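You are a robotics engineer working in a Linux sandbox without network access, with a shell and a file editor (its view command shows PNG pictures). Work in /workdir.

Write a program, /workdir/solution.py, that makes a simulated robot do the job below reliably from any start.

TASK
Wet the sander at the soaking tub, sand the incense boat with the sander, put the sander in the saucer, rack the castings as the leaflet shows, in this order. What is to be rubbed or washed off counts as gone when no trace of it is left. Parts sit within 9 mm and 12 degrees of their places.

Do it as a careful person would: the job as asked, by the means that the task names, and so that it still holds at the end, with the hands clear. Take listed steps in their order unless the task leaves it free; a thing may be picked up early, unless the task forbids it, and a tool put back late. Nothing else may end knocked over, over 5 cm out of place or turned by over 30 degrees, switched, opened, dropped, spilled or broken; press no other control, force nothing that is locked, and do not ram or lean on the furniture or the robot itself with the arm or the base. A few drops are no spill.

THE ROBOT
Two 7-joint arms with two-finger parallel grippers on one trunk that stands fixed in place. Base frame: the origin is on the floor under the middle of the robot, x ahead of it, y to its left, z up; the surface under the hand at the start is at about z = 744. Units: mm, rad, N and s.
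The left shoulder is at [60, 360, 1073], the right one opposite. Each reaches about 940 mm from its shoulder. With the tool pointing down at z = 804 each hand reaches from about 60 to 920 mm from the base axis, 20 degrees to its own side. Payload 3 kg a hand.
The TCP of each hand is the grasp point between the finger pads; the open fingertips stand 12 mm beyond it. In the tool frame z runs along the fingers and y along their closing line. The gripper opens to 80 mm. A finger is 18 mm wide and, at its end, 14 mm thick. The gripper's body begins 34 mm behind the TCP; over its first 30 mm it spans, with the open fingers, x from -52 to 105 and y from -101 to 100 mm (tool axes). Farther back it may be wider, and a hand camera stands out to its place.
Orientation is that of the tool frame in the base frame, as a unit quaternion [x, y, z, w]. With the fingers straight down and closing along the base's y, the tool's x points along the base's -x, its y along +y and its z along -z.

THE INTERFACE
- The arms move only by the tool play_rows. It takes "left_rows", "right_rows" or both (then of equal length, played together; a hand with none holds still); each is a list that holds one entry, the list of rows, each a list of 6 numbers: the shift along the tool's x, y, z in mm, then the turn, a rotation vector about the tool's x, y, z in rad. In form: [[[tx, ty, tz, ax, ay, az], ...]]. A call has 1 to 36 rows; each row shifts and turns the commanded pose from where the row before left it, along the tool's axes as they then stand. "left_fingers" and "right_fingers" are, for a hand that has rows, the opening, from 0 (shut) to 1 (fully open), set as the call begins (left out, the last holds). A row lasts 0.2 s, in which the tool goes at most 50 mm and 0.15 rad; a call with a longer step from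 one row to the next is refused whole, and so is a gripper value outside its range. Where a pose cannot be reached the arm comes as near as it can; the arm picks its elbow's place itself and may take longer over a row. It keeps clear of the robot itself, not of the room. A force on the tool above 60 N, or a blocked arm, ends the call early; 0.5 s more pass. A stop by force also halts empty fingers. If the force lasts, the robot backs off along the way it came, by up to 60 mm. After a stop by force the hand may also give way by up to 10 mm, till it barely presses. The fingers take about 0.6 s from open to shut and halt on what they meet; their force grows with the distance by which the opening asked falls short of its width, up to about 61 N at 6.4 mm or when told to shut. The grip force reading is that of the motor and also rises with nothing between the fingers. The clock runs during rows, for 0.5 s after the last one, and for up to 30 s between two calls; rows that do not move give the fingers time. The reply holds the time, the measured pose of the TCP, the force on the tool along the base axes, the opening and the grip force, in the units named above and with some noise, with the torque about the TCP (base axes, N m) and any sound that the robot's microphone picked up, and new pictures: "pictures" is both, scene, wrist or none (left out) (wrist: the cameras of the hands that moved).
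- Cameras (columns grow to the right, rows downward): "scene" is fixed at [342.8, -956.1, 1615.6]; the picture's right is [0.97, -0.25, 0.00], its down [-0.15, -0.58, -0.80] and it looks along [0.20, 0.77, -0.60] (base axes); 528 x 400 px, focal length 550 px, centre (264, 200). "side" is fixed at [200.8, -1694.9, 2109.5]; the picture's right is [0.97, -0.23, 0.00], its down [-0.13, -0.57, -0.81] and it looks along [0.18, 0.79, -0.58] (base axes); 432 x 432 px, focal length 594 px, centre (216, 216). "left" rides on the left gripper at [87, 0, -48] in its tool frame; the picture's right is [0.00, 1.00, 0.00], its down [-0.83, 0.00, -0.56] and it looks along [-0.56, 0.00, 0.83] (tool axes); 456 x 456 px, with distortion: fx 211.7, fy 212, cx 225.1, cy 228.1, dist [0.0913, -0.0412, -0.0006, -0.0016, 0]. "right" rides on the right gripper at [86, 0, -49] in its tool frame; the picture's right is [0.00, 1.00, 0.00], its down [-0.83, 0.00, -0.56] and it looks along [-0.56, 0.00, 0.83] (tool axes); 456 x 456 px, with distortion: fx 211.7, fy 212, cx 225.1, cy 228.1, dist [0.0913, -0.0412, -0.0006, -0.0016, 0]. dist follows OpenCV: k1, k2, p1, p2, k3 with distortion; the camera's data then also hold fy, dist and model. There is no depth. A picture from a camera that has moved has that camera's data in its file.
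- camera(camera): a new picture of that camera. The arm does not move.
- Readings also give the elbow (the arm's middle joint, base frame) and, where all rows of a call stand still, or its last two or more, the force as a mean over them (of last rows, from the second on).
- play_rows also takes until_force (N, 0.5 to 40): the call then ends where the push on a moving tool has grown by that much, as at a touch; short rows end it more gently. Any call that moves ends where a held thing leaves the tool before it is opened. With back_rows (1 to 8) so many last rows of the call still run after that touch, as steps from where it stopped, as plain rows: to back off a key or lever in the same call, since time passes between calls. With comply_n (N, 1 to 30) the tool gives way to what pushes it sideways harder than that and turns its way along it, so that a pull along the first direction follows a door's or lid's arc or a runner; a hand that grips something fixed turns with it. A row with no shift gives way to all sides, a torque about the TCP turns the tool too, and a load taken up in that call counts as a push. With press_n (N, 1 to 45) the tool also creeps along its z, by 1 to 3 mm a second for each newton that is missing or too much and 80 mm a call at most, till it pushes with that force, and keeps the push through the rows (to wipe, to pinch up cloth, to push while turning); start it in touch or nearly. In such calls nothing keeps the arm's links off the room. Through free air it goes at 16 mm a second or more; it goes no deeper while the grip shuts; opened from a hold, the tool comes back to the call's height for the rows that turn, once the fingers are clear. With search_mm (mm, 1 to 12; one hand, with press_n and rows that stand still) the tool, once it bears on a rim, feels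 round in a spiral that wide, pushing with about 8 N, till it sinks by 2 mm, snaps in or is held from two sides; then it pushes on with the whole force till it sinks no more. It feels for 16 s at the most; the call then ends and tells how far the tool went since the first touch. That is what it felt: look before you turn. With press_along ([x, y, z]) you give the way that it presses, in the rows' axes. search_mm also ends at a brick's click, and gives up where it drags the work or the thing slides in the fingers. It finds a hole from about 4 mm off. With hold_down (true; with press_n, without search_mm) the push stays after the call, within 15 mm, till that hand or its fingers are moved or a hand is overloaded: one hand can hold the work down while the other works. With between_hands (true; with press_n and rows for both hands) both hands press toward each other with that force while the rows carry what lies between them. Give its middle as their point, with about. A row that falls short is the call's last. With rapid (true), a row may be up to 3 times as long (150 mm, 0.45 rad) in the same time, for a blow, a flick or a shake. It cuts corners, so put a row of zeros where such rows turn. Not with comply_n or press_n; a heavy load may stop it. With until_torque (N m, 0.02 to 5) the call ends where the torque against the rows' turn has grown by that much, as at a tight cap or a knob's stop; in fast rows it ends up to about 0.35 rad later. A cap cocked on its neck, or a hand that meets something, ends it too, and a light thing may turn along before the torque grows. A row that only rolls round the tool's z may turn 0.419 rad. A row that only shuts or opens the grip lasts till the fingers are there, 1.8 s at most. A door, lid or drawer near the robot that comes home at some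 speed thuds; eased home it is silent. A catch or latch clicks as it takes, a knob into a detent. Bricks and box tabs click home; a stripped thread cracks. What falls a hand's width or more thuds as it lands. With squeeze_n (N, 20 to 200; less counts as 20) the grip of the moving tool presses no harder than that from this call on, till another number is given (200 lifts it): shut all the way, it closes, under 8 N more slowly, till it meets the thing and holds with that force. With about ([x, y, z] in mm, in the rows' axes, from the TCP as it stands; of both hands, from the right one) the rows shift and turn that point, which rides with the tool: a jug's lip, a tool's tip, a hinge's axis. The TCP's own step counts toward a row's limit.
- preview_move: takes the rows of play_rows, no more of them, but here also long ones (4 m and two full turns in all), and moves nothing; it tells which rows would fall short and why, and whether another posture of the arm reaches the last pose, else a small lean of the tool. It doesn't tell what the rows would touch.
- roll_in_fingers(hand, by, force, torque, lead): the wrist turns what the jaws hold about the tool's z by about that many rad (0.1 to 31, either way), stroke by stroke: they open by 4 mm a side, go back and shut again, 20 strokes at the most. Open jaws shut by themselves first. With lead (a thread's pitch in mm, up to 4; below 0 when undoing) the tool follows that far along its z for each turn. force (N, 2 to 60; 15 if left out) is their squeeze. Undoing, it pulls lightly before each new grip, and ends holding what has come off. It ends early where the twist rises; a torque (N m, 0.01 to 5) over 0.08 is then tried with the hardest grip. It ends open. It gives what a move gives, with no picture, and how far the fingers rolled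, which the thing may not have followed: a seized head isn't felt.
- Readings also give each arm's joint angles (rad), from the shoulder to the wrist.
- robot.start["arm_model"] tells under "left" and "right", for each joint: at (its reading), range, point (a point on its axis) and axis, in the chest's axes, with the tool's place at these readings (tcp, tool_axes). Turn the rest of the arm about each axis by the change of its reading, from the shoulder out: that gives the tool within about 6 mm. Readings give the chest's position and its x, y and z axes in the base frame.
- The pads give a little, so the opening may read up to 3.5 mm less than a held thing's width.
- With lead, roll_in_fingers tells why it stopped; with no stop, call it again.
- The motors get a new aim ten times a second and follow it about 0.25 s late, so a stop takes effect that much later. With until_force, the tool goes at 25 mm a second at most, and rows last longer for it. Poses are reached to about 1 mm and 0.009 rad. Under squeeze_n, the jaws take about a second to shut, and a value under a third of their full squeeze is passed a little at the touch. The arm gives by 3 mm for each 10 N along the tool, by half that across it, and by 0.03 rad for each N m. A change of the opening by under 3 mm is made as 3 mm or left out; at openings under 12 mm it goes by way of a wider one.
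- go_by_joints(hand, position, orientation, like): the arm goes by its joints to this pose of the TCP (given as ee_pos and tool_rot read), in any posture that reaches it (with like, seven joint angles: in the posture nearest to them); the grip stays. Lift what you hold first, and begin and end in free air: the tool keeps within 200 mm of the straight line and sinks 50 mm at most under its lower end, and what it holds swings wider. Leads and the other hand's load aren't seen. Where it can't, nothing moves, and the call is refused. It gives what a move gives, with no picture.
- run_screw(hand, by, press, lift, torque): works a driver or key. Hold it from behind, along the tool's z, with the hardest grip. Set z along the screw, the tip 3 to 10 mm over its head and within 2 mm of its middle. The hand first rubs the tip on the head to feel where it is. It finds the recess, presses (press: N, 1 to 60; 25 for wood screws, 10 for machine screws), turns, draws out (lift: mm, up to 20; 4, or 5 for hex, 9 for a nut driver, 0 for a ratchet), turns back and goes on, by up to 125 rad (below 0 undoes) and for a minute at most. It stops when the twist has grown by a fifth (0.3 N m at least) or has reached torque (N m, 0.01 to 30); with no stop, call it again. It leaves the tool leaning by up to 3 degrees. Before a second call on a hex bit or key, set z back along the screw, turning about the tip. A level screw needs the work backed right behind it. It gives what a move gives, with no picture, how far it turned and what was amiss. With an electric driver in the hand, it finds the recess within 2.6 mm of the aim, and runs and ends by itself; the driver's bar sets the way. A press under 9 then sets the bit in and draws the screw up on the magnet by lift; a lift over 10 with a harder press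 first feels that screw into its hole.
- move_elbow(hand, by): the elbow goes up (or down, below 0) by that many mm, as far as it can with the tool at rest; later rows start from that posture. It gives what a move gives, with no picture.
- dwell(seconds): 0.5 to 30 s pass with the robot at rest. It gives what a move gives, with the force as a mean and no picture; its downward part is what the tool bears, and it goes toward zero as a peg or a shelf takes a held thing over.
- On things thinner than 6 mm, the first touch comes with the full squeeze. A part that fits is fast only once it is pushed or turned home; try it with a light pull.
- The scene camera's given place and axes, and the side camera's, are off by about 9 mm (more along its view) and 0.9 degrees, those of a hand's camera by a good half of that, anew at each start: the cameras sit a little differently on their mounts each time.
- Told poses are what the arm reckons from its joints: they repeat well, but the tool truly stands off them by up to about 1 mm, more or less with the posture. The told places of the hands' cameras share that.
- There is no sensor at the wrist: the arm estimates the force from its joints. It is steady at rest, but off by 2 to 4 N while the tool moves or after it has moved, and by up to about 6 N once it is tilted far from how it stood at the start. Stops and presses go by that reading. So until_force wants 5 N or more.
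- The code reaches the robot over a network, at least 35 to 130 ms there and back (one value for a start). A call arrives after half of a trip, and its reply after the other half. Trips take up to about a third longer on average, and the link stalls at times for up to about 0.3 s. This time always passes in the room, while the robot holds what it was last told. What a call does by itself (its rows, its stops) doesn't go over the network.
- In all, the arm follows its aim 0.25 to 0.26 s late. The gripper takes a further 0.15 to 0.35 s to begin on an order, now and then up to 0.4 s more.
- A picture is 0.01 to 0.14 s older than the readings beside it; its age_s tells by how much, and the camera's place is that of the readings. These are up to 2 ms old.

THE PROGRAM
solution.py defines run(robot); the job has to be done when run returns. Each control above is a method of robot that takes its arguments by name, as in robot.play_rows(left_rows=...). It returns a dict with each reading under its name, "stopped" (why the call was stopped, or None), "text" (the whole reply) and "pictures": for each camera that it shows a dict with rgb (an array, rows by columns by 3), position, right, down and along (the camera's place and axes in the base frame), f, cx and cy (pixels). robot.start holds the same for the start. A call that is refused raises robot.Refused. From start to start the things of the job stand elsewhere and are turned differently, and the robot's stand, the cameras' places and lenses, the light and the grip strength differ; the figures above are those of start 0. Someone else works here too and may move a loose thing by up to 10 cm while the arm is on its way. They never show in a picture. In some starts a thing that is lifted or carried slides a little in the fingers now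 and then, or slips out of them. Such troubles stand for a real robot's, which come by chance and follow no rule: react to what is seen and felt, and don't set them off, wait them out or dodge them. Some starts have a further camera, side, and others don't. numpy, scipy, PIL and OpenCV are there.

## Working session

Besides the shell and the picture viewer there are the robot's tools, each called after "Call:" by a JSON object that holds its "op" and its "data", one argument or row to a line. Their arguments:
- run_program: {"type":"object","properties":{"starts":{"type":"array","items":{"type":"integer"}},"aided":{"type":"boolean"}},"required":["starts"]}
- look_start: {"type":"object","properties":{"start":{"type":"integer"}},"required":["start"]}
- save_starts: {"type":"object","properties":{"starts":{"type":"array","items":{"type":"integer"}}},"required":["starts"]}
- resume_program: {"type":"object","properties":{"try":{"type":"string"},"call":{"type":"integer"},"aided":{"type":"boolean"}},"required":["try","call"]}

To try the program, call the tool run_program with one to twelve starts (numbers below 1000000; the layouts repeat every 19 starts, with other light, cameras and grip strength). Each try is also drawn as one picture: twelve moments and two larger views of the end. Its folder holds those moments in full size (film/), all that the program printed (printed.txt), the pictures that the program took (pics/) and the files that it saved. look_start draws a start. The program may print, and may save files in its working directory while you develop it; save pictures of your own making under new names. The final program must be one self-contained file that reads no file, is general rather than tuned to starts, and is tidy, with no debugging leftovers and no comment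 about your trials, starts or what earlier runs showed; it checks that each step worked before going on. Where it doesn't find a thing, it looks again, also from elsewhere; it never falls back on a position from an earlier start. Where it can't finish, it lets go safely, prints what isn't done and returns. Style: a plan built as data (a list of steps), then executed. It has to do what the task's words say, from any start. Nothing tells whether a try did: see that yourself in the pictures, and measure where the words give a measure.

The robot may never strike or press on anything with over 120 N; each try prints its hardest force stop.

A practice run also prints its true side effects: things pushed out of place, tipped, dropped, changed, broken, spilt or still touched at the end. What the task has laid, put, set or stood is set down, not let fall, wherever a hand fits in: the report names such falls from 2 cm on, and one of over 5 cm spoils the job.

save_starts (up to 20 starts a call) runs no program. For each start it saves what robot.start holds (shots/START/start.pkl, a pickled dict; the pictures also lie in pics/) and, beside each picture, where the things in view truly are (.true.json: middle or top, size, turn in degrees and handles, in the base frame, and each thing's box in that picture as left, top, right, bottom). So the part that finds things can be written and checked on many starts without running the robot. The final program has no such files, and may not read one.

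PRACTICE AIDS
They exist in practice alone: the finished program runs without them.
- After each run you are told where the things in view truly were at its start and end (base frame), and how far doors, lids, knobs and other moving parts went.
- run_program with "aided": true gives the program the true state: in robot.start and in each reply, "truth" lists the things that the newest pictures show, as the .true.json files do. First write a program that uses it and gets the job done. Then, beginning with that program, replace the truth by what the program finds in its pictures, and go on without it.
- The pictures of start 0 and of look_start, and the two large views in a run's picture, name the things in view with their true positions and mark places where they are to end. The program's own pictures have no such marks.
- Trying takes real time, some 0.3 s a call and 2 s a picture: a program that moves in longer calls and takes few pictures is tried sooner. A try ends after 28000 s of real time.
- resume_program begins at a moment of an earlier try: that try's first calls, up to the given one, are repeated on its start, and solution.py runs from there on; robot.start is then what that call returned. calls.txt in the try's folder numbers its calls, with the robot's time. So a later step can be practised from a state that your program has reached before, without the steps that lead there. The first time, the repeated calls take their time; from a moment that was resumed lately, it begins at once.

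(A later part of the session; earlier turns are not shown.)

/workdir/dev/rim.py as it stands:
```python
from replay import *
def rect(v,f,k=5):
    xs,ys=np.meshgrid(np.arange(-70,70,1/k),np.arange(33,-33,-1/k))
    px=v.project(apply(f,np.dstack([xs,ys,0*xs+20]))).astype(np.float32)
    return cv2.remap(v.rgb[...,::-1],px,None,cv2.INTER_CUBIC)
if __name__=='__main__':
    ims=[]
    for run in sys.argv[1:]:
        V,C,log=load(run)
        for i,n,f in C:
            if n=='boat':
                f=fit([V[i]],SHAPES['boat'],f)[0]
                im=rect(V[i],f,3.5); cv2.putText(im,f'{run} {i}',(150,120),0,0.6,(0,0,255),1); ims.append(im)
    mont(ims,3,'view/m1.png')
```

Call:
{"op": "run_program", "data": {
  "starts": [20,21,22,23,24,25,26,27,28,29]
}}

```text
start 20: the program ran to its end; ended at 1469 s after 558 calls; force stops 0; side effects: none; picture: runs/026_start20/film.png
truly, at the start (base frame, mm): sander middle [493.0, -41.0, 764.0], turned 56.0 degrees; soaking tub middle [569.0, 205.0, 786.0], turned 92.0 degrees; incense boat middle [624.0, -93.0, 754.0], turned -26.0 degrees; saucer top [479.0, -272.0, 748.0], turned 89.0 degrees; peg drainer middle [668.0, -370.0, 780.0], turned 2.0 degrees; taper pot middle [632.0, 155.0, 782.0], turned 92.0 degrees; taper pot middle [619.0, 267.0, 782.0], turned 92.0 degrees; cube pot middle [507.0, 254.0, 770.0], turned 92.0 degrees; six-sided pot middle [520.0, 142.0, 775.0], turned 92.0 degrees; saucer middle [479.0, -272.0, 752.0], turned -91.0 degrees; liner flask middle [616.0, -552.0, 798.0], turned -88.0 degrees; soap pump middle [707.0, -590.0, 806.0], turned -88.0 degrees; drainer leaflet middle [862.0, -39.0, 877.0], turned -85.0 degrees; pump stand middle [717.0, -589.0, 783.0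], turned -88.0 degrees
truly, at the end (base frame, mm): sander middle [480.0, -269.0, 768.0], turned 89.0 degrees; soaking tub middle [569.0, 205.0, 786.0], turned 92.0 degrees; incense boat middle [625.0, -413.0, 767.0], turned 2.0 degrees; saucer top [479.0, -272.0, 748.0], turned 89.0 degrees; peg drainer middle [668.0, -370.0, 780.0], turned 2.0 degrees; taper pot middle [755.0, -321.0, 796.0], turned 21.0 degrees; taper pot middle [579.0, -326.0, 796.0], turned 83.0 degrees; cube pot middle [667.0, -323.0, 784.0], turned 1.0 degrees; six-sided pot middle [758.0, -409.0, 789.0], turned 122.0 degrees; saucer middle [479.0, -272.0, 752.0], turned -91.0 degrees; soap holder middle [513.0, -615.0, 756.0], turned -88.0 degrees
[156] sand the incense boat: the strokes were cut short: stopped in row 2 (left hand): the arm was blocked (arm near the other arm); the commanded pose is now the measured one
[206] sand the incense boat: the strokes were cut short: stopped in row 2 (left hand): the arm was blocked (arm near the other arm); the commanded pose is now the measured one
[257] sand the incense boat: the strokes were cut short: stopped in row 3 (left hand): the arm was blocked (arm near the other arm); the commanded pose is now the measured one
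[356] put the sander in the saucer: the right hand fell short: stopped in row 14 (right hand): the held thing left the tool; the commanded pose is now the measured one
[475] rack the cube pot: the right hand fell short: stopped in row 5 (right hand): the held thing left the tool; the commanded pose is now the measured one
[503] rack the cube pot: the right hand fell short: stopped in row 28 (right hand): the held thing left the tool; the commanded pose is now the measured one
[558] The job is done.

start 21: the program ran to its end; ended at 1478 s after 579 calls; force stops 0; side effects: none; picture: runs/026_start21/film.png
truly, at the start (base frame, mm): sander middle [552.0, 19.0, 766.0], turned 152.0 degrees; soaking tub middle [626.0, 256.0, 787.0], turned 100.0 degrees; incense boat middle [762.0, 40.0, 756.0], turned -122.0 degrees; saucer top [561.0, -114.0, 749.0], turned -97.0 degrees; peg drainer middle [760.0, -237.0, 782.0], turned -88.0 degrees; taper pot middle [695.0, 215.0, 784.0], turned 100.0 degrees; taper pot middle [666.0, 325.0, 784.0], turned 100.0 degrees; cube pot middle [557.0, 297.0, 772.0], turned 100.0 degrees; six-sided pot middle [585.0, 187.0, 777.0], turned 100.0 degrees; saucer middle [561.0, -114.0, 754.0], turned 83.0 degrees
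truly, at the end (base frame, mm): sander middle [562.0, -114.0, 770.0], turned -97.0 degrees; soaking tub middle [626.0, 256.0, 787.0], turned 100.0 degrees; incense boat middle [717.0, -194.0, 769.0], turned -88.0 degrees; saucer top [561.0, -114.0, 749.0], turned -97.0 degrees; peg drainer middle [760.0, -237.0, 782.0], turned -88.0 degrees; taper pot middle [809.0, -322.0, 798.0], turned 43.0 degrees; taper pot middle [805.0, -148.0, 798.0], turned 11.0 degrees; cube pot middle [807.0, -235.0, 786.0], turned -88.0 degrees; six-sided pot middle [721.0, -327.0, 791.0], turned 31.0 degrees
[80] sand the incense boat: the right hand met something on its way down to the boat
[126] sand the incense boat: the strokes were cut short: stopped in row 2 (left hand): the arm was blocked (arm near the other arm); the commanded pose is now the measured one
[175] sand the incense boat: the strokes were cut short: out of reach
[225] sand the incense boat: the strokes were cut short: out of reach
[274] sand the incense boat: the strokes were cut short: stopped in row 3 (left hand): the arm was blocked (arm near the other arm); the commanded pose is now the measured one
[303] sand the incense boat: the cube pot is not where it was
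[579] The job is done.

start 22: the program ran to its end; ended at 981 s after 380 calls; force stops 0; side effects: none; picture: runs/026_start22/film.png
truly, at the start (base frame, mm): sander middle [635.0, -34.0, 751.0], turned 174.0 degrees; soaking tub middle [730.0, 202.0, 773.0], turned 99.0 degrees; incense boat middle [807.0, -55.0, 741.0], turned 34.0 degrees; saucer top [646.0, -235.0, 735.0], turned 86.0 degrees; peg drainer middle [833.0, -339.0, 767.0], turned -91.0 degrees; taper pot middle [799.0, 161.0, 769.0], turned 99.0 degrees; taper pot middle [772.0, 271.0, 769.0], turned 99.0 degrees; cube pot middle [662.0, 244.0, 757.0], turned 99.0 degrees; six-sided pot middle [689.0, 134.0, 762.0], turned 99.0 degrees; saucer middle [646.0, -235.0, 739.0], turned -94.0 degrees
truly, at the end (base frame, mm): sander middle [647.0, -237.0, 755.0], turned 86.0 degrees; soaking tub middle [730.0, 202.0, 773.0], turned 99.0 degrees; incense boat middle [793.0, -293.0, 754.0], turned -91.0 degrees; saucer top [646.0, -235.0, 735.0], turned 86.0 degrees; peg drainer middle [833.0, -339.0, 767.0], turned -91.0 degrees; taper pot middle [879.0, -428.0, 783.0], turned -29.0 degrees; taper pot middle [881.0, -253.0, 783.0], turned 44.0 degrees; cube pot middle [880.0, -341.0, 771.0], turned -90.0 degrees; six-sided pot middle [790.0, -427.0, 776.0], turned 29.0 degrees
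[380] The job is done.

start 23: the program ran to its end; ended at 788 s after 299 calls; force stops 0; side effects: none; picture: runs/026_start23/film.png
truly, at the start (base frame, mm): sander middle [488.0, -177.0, 765.0], turned -151.0 degrees; soaking tub middle [616.0, 28.0, 786.0], turned 80.0 degrees; incense boat middle [610.0, -226.0, 755.0], turned 136.0 degrees; saucer top [379.0, -380.0, 748.0], turned 85.0 degrees; peg drainer middle [580.0, -460.0, 781.0], turned -107.0 degrees; taper pot middle [667.0, -33.0, 783.0], turned 80.0 degrees; taper pot middle [677.0, 80.0, 783.0], turned 80.0 degrees; cube pot middle [565.0, 90.0, 771.0], turned 80.0 degrees; six-sided pot middle [555.0, -23.0, 776.0], turned 80.0 degrees; saucer middle [379.0, -380.0, 753.0], turned -95.0 degrees; liner flask middle [472.0, -688.0, 799.0], turned -102.0 degrees; soap pump middle [551.0, -745.0, 807.0], turned -102.0 degrees
truly, at the end (base frame, mm): sander middle [379.0, -382.0, 769.0], turned -96.0 degrees; soaking tub middle [616.0, 28.0, 786.0], turned 80.0 degrees; incense boat middle [554.0, -404.0, 768.0], turned -108.0 degrees; saucer top [380.0, -381.0, 748.0], turned 84.0 degrees; peg drainer middle [580.0, -460.0, 781.0], turned -107.0 degrees; taper pot middle [598.0, -559.0, 797.0], turned -128.0 degrees; taper pot middle [652.0, -391.0, 797.0], turned 50.0 degrees; cube pot middle [626.0, -475.0, 785.0], turned -18.0 degrees; six-sided pot middle [513.0, -532.0, 790.0], turned 135.0 degrees; saucer middle [380.0, -381.0, 753.0], turned -96.0 degrees; liner flask middle [472.0, -688.0, 799.0], turned -102.0 degrees
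[299] The job is done.

start 24: the program ran to its end; ended at 995 s after 376 calls; force stops 0; side effects: none; picture: runs/026_start24/film.png
truly, at the start (base frame, mm): sander middle [565.0, 79.0, 767.0], turned 59.0 degrees; soaking tub middle [587.0, 299.0, 788.0], turned 101.0 degrees; incense boat middle [727.0, 80.0, 757.0], turned 21.0 degrees; saucer top [537.0, -95.0, 750.0], turned 102.0 degrees; peg drainer middle [729.0, -179.0, 783.0], turned -92.0 degrees; taper pot middle [657.0, 261.0, 785.0], turned 101.0 degrees; taper pot middle [625.0, 370.0, 785.0], turned 101.0 degrees; cube pot middle [517.0, 337.0, 773.0], turned 101.0 degrees; six-sided pot middle [549.0, 229.0, 778.0], turned 101.0 degrees; saucer middle [537.0, -95.0, 755.0], turned -78.0 degrees
truly, at the end (base frame, mm): sander middle [538.0, -96.0, 771.0], turned 103.0 degrees; soaking tub middle [587.0, 299.0, 788.0], turned 101.0 degrees; incense boat middle [690.0, -132.0, 770.0], turned -92.0 degrees; saucer top [537.0, -95.0, 750.0], turned 102.0 degrees; peg drainer middle [729.0, -179.0, 783.0], turned -92.0 degrees; taper pot middle [774.0, -269.0, 799.0], turned 20.0 degrees; taper pot middle [781.0, -92.0, 799.0], turned 26.0 degrees; cube pot middle [777.0, -181.0, 787.0], turned -2.0 degrees; six-sided pot middle [684.0, -265.0, 792.0], turned 28.0 degrees
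[251] rack the other taper pot: the right hand fell short: stopped in row 4 (right hand): the held thing left the tool; the commanded pose is now the measured one
[376] The job is done.

start 25: the program ran to its end; ended at 988 s after 373 calls; force stops 0; side effects: none; picture: runs/026_start25/film.png
truly, at the start (base frame, mm): sander middle [595.0, 23.0, 769.0], turned 112.0 degrees; soaking tub middle [540.0, 289.0, 790.0], turned 99.0 degrees; incense boat middle [723.0, 54.0, 759.0], turned -98.0 degrees; saucer top [548.0, -144.0, 752.0], turned 101.0 degrees; peg drainer middle [727.0, -172.0, 785.0], turned -75.0 degrees; taper pot middle [608.0, 247.0, 787.0], turned 99.0 degrees; taper pot middle [582.0, 357.0, 787.0], turned 99.0 degrees; cube pot middle [472.0, 331.0, 775.0], turned 99.0 degrees; six-sided pot middle [498.0, 221.0, 780.0], turned 99.0 degrees; saucer middle [548.0, -144.0, 757.0], turned -79.0 degrees; liner flask middle [719.0, -437.0, 803.0], turned -78.0 degrees; drainer leaflet middle [897.0, 94.0, 881.0], turned -78.0 degrees
truly, at the end (base frame, mm): sander middle [548.0, -146.0, 773.0], turned 102.0 degrees; soaking tub middle [540.0, 289.0, 790.0], turned 99.0 degrees; incense boat middle [675.0, -141.0, 772.0], turned -75.0 degrees; saucer top [549.0, -144.0, 752.0], turned 101.0 degrees; peg drainer middle [727.0, -172.0, 785.0], turned -75.0 degrees; taper pot middle [796.0, -244.0, 801.0], turned 55.0 degrees; taper pot middle [749.0, -75.0, 801.0], turned 33.0 degrees; cube pot middle [773.0, -159.0, 789.0], turned 107.0 degrees; six-sided pot middle [710.0, -267.0, 794.0], turned 45.0 degrees
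[245] rack a taper pot: the six-sided pot is not where it was
[268] rack a taper pot: the cube pot is not where it was
[373] The job is done.

start 26: the program ran to its end; ended at 841 s after 312 calls; force stops 0; side effects: none; picture: runs/026_start26/film.png
truly, at the start (base frame, mm): sander middle [623.0, -167.0, 770.0], turned 178.0 degrees; soaking tub middle [591.0, 129.0, 791.0], turned 90.0 degrees; incense boat middle [561.0, -73.0, 760.0], turned -176.0 degrees; saucer top [487.0, -340.0, 753.0], turned 80.0 degrees; peg drainer middle [656.0, -406.0, 786.0], turned -88.0 degrees; taper pot middle [653.0, 78.0, 788.0], turned 90.0 degrees; taper pot middle [642.0, 191.0, 788.0], turned 90.0 degrees; cube pot middle [529.0, 180.0, 776.0], turned 90.0 degrees; six-sided pot middle [540.0, 67.0, 781.0], turned 90.0 degrees; saucer middle [487.0, -340.0, 758.0], turned -100.0 degrees; liner flask middle [622.0, -629.0, 804.0], turned -90.0 degrees; soap pump middle [713.0, -668.0, 812.0], turned -90.0 degrees; pump stand middle [723.0, -668.0, 789.0], turned -90.0 degrees; soap holder middle [518.0, -690.0, 762.0], turned -90.0 degrees; dispenser sleeve middle [623.0, -714.0, 792.0], turned -90.0 degrees
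truly, at the end (base frame, mm): sander middle [486.0, -341.0, 774.0], turned -100.0 degrees; soaking tub middle [591.0, 129.0, 791.0], turned 90.0 degrees; incense boat middle [612.0, -363.0, 773.0], turned -88.0 degrees; saucer top [487.0, -340.0, 753.0], turned 80.0 degrees; peg drainer middle [656.0, -406.0, 786.0], turned -88.0 degrees; taper pot middle [706.0, -493.0, 802.0], turned -117.0 degrees; taper pot middle [700.0, -317.0, 802.0], turned 85.0 degrees; cube pot middle [703.0, -405.0, 790.0], turned 2.0 degrees; six-sided pot middle [617.0, -494.0, 795.0], turned 34.0 degrees; saucer middle [487.0, -340.0, 758.0], turned -100.0 degrees
[312] The job is done.

start 27: the program ran to its end; ended at 653 s after 253 calls; force stops 0; side effects: none; picture: runs/026_start27/film.png
truly, at the start (base frame, mm): sander middle [613.0, -123.0, 765.0], turned -157.0 degrees; soaking tub middle [724.0, 94.0, 786.0], turned 84.0 degrees; incense boat middle [746.0, -174.0, 755.0], turned -31.0 degrees; saucer top [595.0, -301.0, 748.0], turned 90.0 degrees; peg drainer middle [753.0, -395.0, 781.0], turned -103.0 degrees; taper pot middle [780.0, 36.0, 783.0], turned 84.0 degrees; taper pot middle [782.0, 149.0, 783.0], turned 84.0 degrees; cube pot middle [669.0, 152.0, 771.0], turned 84.0 degrees; six-sided pot middle [666.0, 39.0, 776.0], turned 84.0 degrees; saucer middle [595.0, -301.0, 753.0], turned -90.0 degrees; liner flask middle [664.0, -662.0, 799.0], turned -96.0 degrees
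truly, at the end (base frame, mm): sander middle [717.0, -121.0, 765.0], turned 90.0 degrees; soaking tub middle [724.0, 94.0, 786.0], turned 84.0 degrees; incense boat middle [533.0, -398.0, 755.0], turned 160.0 degrees; saucer top [595.0, -301.0, 748.0], turned 90.0 degrees; peg drainer middle [753.0, -395.0, 781.0], turned -103.0 degrees; taper pot middle [780.0, 36.0, 783.0], turned 84.0 degrees; taper pot middle [783.0, 149.0, 783.0], turned 84.0 degrees; cube pot middle [669.0, 152.0, 771.0], turned 84.0 degrees; six-sided pot middle [666.0, 39.0, 776.0], turned 84.0 degrees
[96] sand the incense boat: the strokes were cut short: stopped in row 3 (left hand): the arm was blocked (arm near the other arm); the commanded pose is now the measured one
[142] sand the incense boat: the left hand fell short: out of reach
[144] sand the incense boat: the left hand fell short: out of reach
[146] sand the incense boat: the left hand fell short: out of reach
[148] sand the incense boat: the left hand fell short: out of reach
[150] sand the incense boat: the left hand fell short: out of reach
[152] sand the incense boat: the left hand fell short: out of reach
[154] sand the incense boat: the left hand fell short: out of reach
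[156] free the hands: the left hand fell short: out of reach
[158] free the hands: the left hand fell short: out of reach
[160] free the hands: the left hand fell short: out of reach
[162] free the hands: the left hand fell short: out of reach
[164] free the hands: the left hand fell short: out of reach
[166] free the hands: the left hand fell short: out of reach
[168] free the hands: the left hand fell short: out of reach
[170] free the hands: the left hand fell short: out of reach
[227] draw the hands back: the boat is nowhere to be seen
[253] Not done: sand the incense boat; put the sander in the saucer; rack the incense boat; rack a taper pot; rack the other taper pot; rack the cube pot; rack the six-sided pot; check that all is in its place

start 28: the program ran to its end; ended at 1020 s after 379 calls; force stops 0; side effects: none; picture: runs/026_start28/film.png
truly, at the start (base frame, mm): sander middle [582.0, -214.0, 761.0], turned -21.0 degrees; soaking tub middle [686.0, 30.0, 783.0], turned 87.0 degrees; incense boat middle [737.0, -295.0, 751.0], turned -3.0 degrees; saucer top [536.0, -358.0, 745.0], turned 87.0 degrees; peg drainer middle [703.0, -482.0, 777.0], turned -97.0 degrees; taper pot middle [744.0, -24.0, 779.0], turned 87.0 degrees; taper pot middle [741.0, 89.0, 779.0], turned 87.0 degrees; cube pot middle [628.0, 85.0, 767.0], turned 87.0 degrees; six-sided pot middle [631.0, -28.0, 772.0], turned 87.0 degrees; saucer middle [536.0, -358.0, 749.0], turned -93.0 degrees
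truly, at the end (base frame, mm): sander middle [536.0, -359.0, 765.0], turned -93.0 degrees; soaking tub middle [686.0, 30.0, 783.0], turned 87.0 degrees; incense boat middle [667.0, -432.0, 764.0], turned -97.0 degrees; saucer top [536.0, -358.0, 745.0], turned 87.0 degrees; peg drainer middle [703.0, -482.0, 777.0], turned -97.0 degrees; taper pot middle [761.0, -400.0, 793.0], turned -16.0 degrees; taper pot middle [738.0, -576.0, 793.0], turned -23.0 degrees; cube pot middle [749.0, -489.0, 781.0], turned -7.0 degrees; six-sided pot middle [651.0, -564.0, 786.0], turned 23.0 degrees; saucer middle [536.0, -358.0, 749.0], turned -93.0 degrees
[15] look over the bench: the left hand fell short: out of reach
[379] The job is done.

start 29: the program ran to its end; ended at 1003 s after 384 calls; force stops 0; side effects: none; picture: runs/026_start29/film.png
truly, at the start (base frame, mm): sander middle [473.0, -95.0, 750.0], turned 178.0 degrees; soaking tub middle [526.0, 217.0, 772.0], turned 105.0 degrees; incense boat middle [584.0, -40.0, 740.0], turned 57.0 degrees; saucer top [521.0, -339.0, 734.0], turned 99.0 degrees; peg drainer middle [680.0, -251.0, 766.0], turned -71.0 degrees; taper pot middle [598.0, 183.0, 768.0], turned 105.0 degrees; taper pot middle [559.0, 290.0, 768.0], turned 105.0 degrees; cube pot middle [453.0, 251.0, 756.0], turned 105.0 degrees; six-sided pot middle [492.0, 145.0, 761.0], turned 105.0 degrees; saucer middle [521.0, -339.0, 738.0], turned -81.0 degrees; drainer leaflet middle [854.0, 50.0, 863.0], turned -74.0 degrees; liner flask middle [707.0, -517.0, 784.0], turned -77.0 degrees; soap holder middle [618.0, -599.0, 742.0], turned -77.0 degrees
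truly, at the end (base frame, mm): sander middle [520.0, -340.0, 754.0], turned 99.0 degrees; soaking tub middle [526.0, 217.0, 772.0], turned 105.0 degrees; incense boat middle [622.0, -223.0, 753.0], turned -72.0 degrees; saucer top [521.0, -339.0, 734.0], turned 99.0 degrees; peg drainer middle [678.0, -251.0, 766.0], turned -71.0 degrees; taper pot middle [754.0, -320.0, 782.0], turned -99.0 degrees; taper pot middle [695.0, -153.0, 782.0], turned 74.0 degrees; cube pot middle [722.0, -235.0, 770.0], turned 19.0 degrees; six-sided pot middle [668.0, -349.0, 775.0], turned 51.0 degrees; saucer middle [521.0, -339.0, 738.0], turned -81.0 degrees
[204] rack the incense boat: the right hand fell short: stopped in row 15 (right hand): the held thing left the tool; the commanded pose is now the measured one
[256] rack the other taper pot: the six-sided pot is not where it was
[281] rack the other taper pot: the cube pot is not where it was
[384] The job is done.
```

```bash
cd /workdir; for s in 20 21 22 23 24 25 26 27 28 29; do echo "== $s"; grep -E "station|sand half|sanded|smooth|STOP|PRINT sand" runs/026_start$s/log.txt | cut -c1-130 | head -24; done; cat dev/rim2.py; cat dev/replay.py
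```

```text
== 20
[34 t112] station right (597.3,-111.2,744.4,-120) [-26, -14]
[64 t197] sand half 0
[110 t343] smooth True
[110 t343] sanded 0
[140 t413] sand half 3
[156 t458] STOP stopped in row 2 (left hand): the arm was blocked (arm near the other arm); the commanded pose is now the measured
[156 t458] PRINT sand the incense boat: the strokes were cut short: stopped in row 2 (left hand): the arm was blocked (arm near th
[162 t467] station right (557.3,-111.2,744.4,-120) [-26, -14]
[190 t538] sand half 3
[206 t583] STOP stopped in row 2 (left hand): the arm was blocked (arm near the other arm); the commanded pose is now the measured
[206 t583] PRINT sand the incense boat: the strokes were cut short: stopped in row 2 (left hand): the arm was blocked (arm near th
[212 t592] station right (657.3,-91.2,744.4,-105) [-26, -14]
[241 t665] sand half 3
[257 t711] STOP stopped in row 3 (left hand): the arm was blocked (arm near the other arm); the commanded pose is now the measured
[257 t711] PRINT sand the incense boat: the strokes were cut short: stopped in row 3 (left hand): the arm was blocked (arm near th
[263 t720] station right (607.3,-131.2,744.4,-75) [-26, -14]
[292 t792] sand half 3
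[336 t935] smooth True
[336 t935] sanded 3
[356 t980] STOP stopped in row 14 (right hand): the held thing left the tool; the commanded pose is now the measured one
[475 t1265] STOP stopped in row 5 (right hand): the held thing left the tool; the commanded pose is now the measured one
[503 t1344] STOP stopped in row 28 (right hand): the held thing left the tool; the commanded pose is now the measured one
== 21
[36 t112] station left (624.9,-0.5,746.0,90) [-26, -14]
[71 t206] sand half 3
[80 t231] PRINT sand the incense boat: the right hand met something on its way down to the boat
[85 t238] sand half 3
[87 t240] sanded 3
[112 t294] sand half 3
[126 t334] STOP stopped in row 2 (left hand): the arm was blocked (arm near the other arm); the commanded pose is now the measured
[126 t334] PRINT sand the incense boat: the strokes were cut short: stopped in row 2 (left hand): the arm was blocked (arm near th
[132 t343] station left (724.9,-30.5,746.0,60) [-26, -14]
[161 t411] sand half 3
[175 t454] PRINT sand the incense boat: the strokes were cut short: out of reach
[181 t463] station left (684.9,-40.5,746.0,60) [-26, -14]
[210 t530] sand half 3
[225 t574] PRINT sand the incense boat: the strokes were cut short: out of reach
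[231 t583] station left (534.9,19.5,746.0,75) [-26, -14]
[260 t652] sand half 3
[274 t692] STOP stopped in row 3 (left hand): the arm was blocked (arm near the other arm); the commanded pose is now the measured
[274 t692] PRINT sand the incense boat: the strokes were cut short: stopped in row 3 (left hand): the arm was blocked (arm near th
[280 t701] station left (694.9,9.5,746.0,105) [-20, -14]
[303 t755] PRINT sand the incense boat: the cube pot is not where it was
[314 t778] sand half 3
[357 t922] smooth True
[357 t922] sanded 3
[384 t985] sand half 0
== 22
[34 t107] station left (719.3,-60.7,731.8,90) [-26, -14]
[67 t189] sand half 0
[109 t329] smooth True
[109 t329] sanded 0
[135 t391] sand half 3
[178 t532] smooth True
[178 t532] sanded 3
== 23
[34 t114] station right (496.9,-269.6,745.7,-135) [-26, -14]
[63 t191] sand half 3
[108 t329] smooth True
[108 t329] sanded 3
[134 t391] sand half 0
[181 t532] smooth True
[181 t532] sanded 0
== 24
[36 t112] station right (646.1,28.0,747.7,-150) [-26, -14]
[73 t214] sand half 0
[116 t357] smooth True
[116 t357] sanded 0
[145 t423] sand half 3
[188 t568] smooth True
[188 t568] sanded 3
[251 t708] STOP stopped in row 4 (right hand): the held thing left the tool; the commanded pose is now the measured one
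== 25
[35 t109] station right (629.5,11.7,749.9,-135) [-26, -14]
[80 t233] sand half 0
[125 t378] smooth True
[125 t378] sanded 0
[155 t445] sand half 3
[199 t589] smooth True
[199 t589] sanded 3
== 26
[36 t112] station right (509.5,-179.5,750.3,-75) [-26, -14]
[73 t218] sand half 3
[117 t358] smooth True
[117 t358] sanded 3
[147 t432] sand half 0
[192 t574] smooth True
[192 t574] sanded 0
== 27
[33 t109] station left (636.8,-141.4,745.8,75) [-26, -14]
[76 t229] sand half 3
[96 t293] STOP stopped in row 3 (left hand): the arm was blocked (arm near the other arm); the commanded pose is now the measured 
[96 t293] PRINT sand the incense boat: the strokes were cut short: stopped in row 3 (left hand): the arm was blocked (arm near the
[102 t302] station left (616.8,-151.4,745.8,150) [-26, -14]
[131 t371] sand half 3
[142 t406] PRINT sand the incense boat: the left hand fell short: out of reach
[144 t408] PRINT sand the incense boat: the left hand fell short: out of reach
[146 t410] PRINT sand the incense boat: the left hand fell short: out of reach
[148 t412] PRINT sand the incense boat: the left hand fell short: out of reach
[150 t414] PRINT sand the incense boat: the left hand fell short: out of reach
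[152 t416] PRINT sand the incense boat: the left hand fell short: out of reach
[154 t418] PRINT sand the incense boat: the left hand fell short: out of reach
== 28
[56 t190] station right (594.9,-262.0,741.3,-60) [-26, -14]
[125 t358] sand half 0
[170 t503] smooth True
[170 t503] sanded 0
[216 t606] sand half 3
[259 t748] smooth True
[259 t748] sanded 3
== 29
[34 t112] station right (585.2,-70.0,730.5,-135) [-26, -14]
[64 t193] sand half 3
[109 t339] smooth True
[109 t339] sanded 3
[139 t409] sand half 0
[183 t553] smooth True
[183 t553] sanded 0
[204 t602] STOP stopped in row 15 (right hand): the held thing left the tool; the commanded pose is now the measured one
from rim import *
def rims(run):
    V,C,log=load(run); txt=open(rundir(run)+'/log.txt').read()
    ends=[int(x) for x in re.findall(r'\[(\d+) t\d+\] sanded',txt)]
    for i,n,f in C:
        if n=='boat' and i in ends: yield i,V[i],fit([V[i]],SHAPES['boat'],f)[0]
if __name__=='__main__':
    ims=[]
    for run in sys.argv[1:]:
        for i,v,f in rims(run):
            im=rect(v,f,4); cv2.putText(im,f'{run} {i}',(150,120),0,0.6,(0,0,255),1); ims.append(im)
    mont(ims,2,'view/m1.png')
import sys,pickle,io,contextlib
sys.path.insert(0,'/workdir/dev')
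from lib import *
import json,re,os
def rundir(run): return sorted(glob.glob(f'/workdir/runs/{run}') or glob.glob(f'/workdir/runs/{run.replace("_","_start")}') or glob.glob(f'/workdir/runs/{run}*'))[0]
def picfile(d,i):
    ns=[int(l.split()[0]) for l in open(d+'/calls.txt') if l.strip().endswith('camera')]
    return [f for f in sorted(glob.glob(d+'/pics/*.png'),key=lambda f:int(f.split('/')[-1].split('_')[0])) if '/000_' not in f][ns.index(i)]
def picture(d,i):
    f=picfile(d,i); p=json.load(open(f[:-3]+'json')); p['rgb']=np.ascontiguousarray(cv2.imread(f)[...,::-1]); return p
class Lazy(dict):
    def __init__(s,mk): s.mk=mk
    def __missing__(s,i): s[i]=s.mk(i); return s[i]
def load(run):
    d=rundir(run); txt=open(d+'/log.txt' if os.path.exists(d+'/log.txt') else d+'/printed.txt').read()
    start,log=pickle.load(open(d+'/log.pkl','rb')) if os.path.exists(d+'/log.pkl') else (None,None)
    m=re.findall(r'mounts \[(.*?)\] \[(.*?)\]',txt)[-1]
    M={'right':np.array(m[0].split(),float),'left':np.array(m[1].split(),float)}
    def mk(i):
        h=picfile(d,i).split('_')[-1][:-4]; p=picture(d,i)
        if log:
            last=[o for k,kw,o in log[:i] if 'left_ee_pos' in o][-1]; v=View(p,M[h],tool_of(last,h),last[h+'_gripper_width']); v.truth=log[i-1][2].get('truth',[])
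        else:
            v=View(p,M[h],np.eye(4),80); v.tool=v.told@inverse(np.array([[0,-.826,-.563,87],[1,0,0,0],[0,-.563,.826,-48],[0,0,0,1]])); v.remasked()
        v.hand=h; return v
    C=[(int(a),n,pose(float(x),float(y),float(z),float(w)*DEG)) for a,n,x,y,z,w in re.findall(r'\[(\d+) t\d+\]\s+confirm (.*?) True \((.*?),(.*?),(.*?),(.*?)\)',txt)]
    return Lazy(mk),C,log
def calls(run,a,b):
    start,log=pickle.load(open(rundir(run)+'/log.pkl','rb'))
    for i,(k,kw,out) in enumerate(log,1):
        if a<=i<=b:
            if k!='play_rows': print(i,k,kw); continue
            h='left' if 'left_rows' in kw else 'right'
            print(i,h[0],len(kw[h+'_rows'][0]),{x[-7:]:np.round(y,2).tolist() for x,y in kw.items() if 'rows' not in x and 'along' not in x},out['t'],out[h+'_ee_pos'],out[h+'_force'],out[h+'_gripper_width'],(out['stopped'] or '')[:90],[l.split('arm can: ')[-1][:260] for l in out['text'].split('\n') if not l.startswith(('left_','right_','left joints','right joints','chest','t:','stopped','done'))] or '',out[h+'_joint angles'] if 'reach' in out['text'] else '')
if __name__=='__main__': calls(sys.argv[1],int(sys.argv[2]),int(sys.argv[3]))
```

```bash
cd /workdir; python3 dev/rim2.py 026_20 026_21 026_22 026_23 026_24 026_25 026_26 026_28 026_29 && echo OK
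```

```text
OK
```

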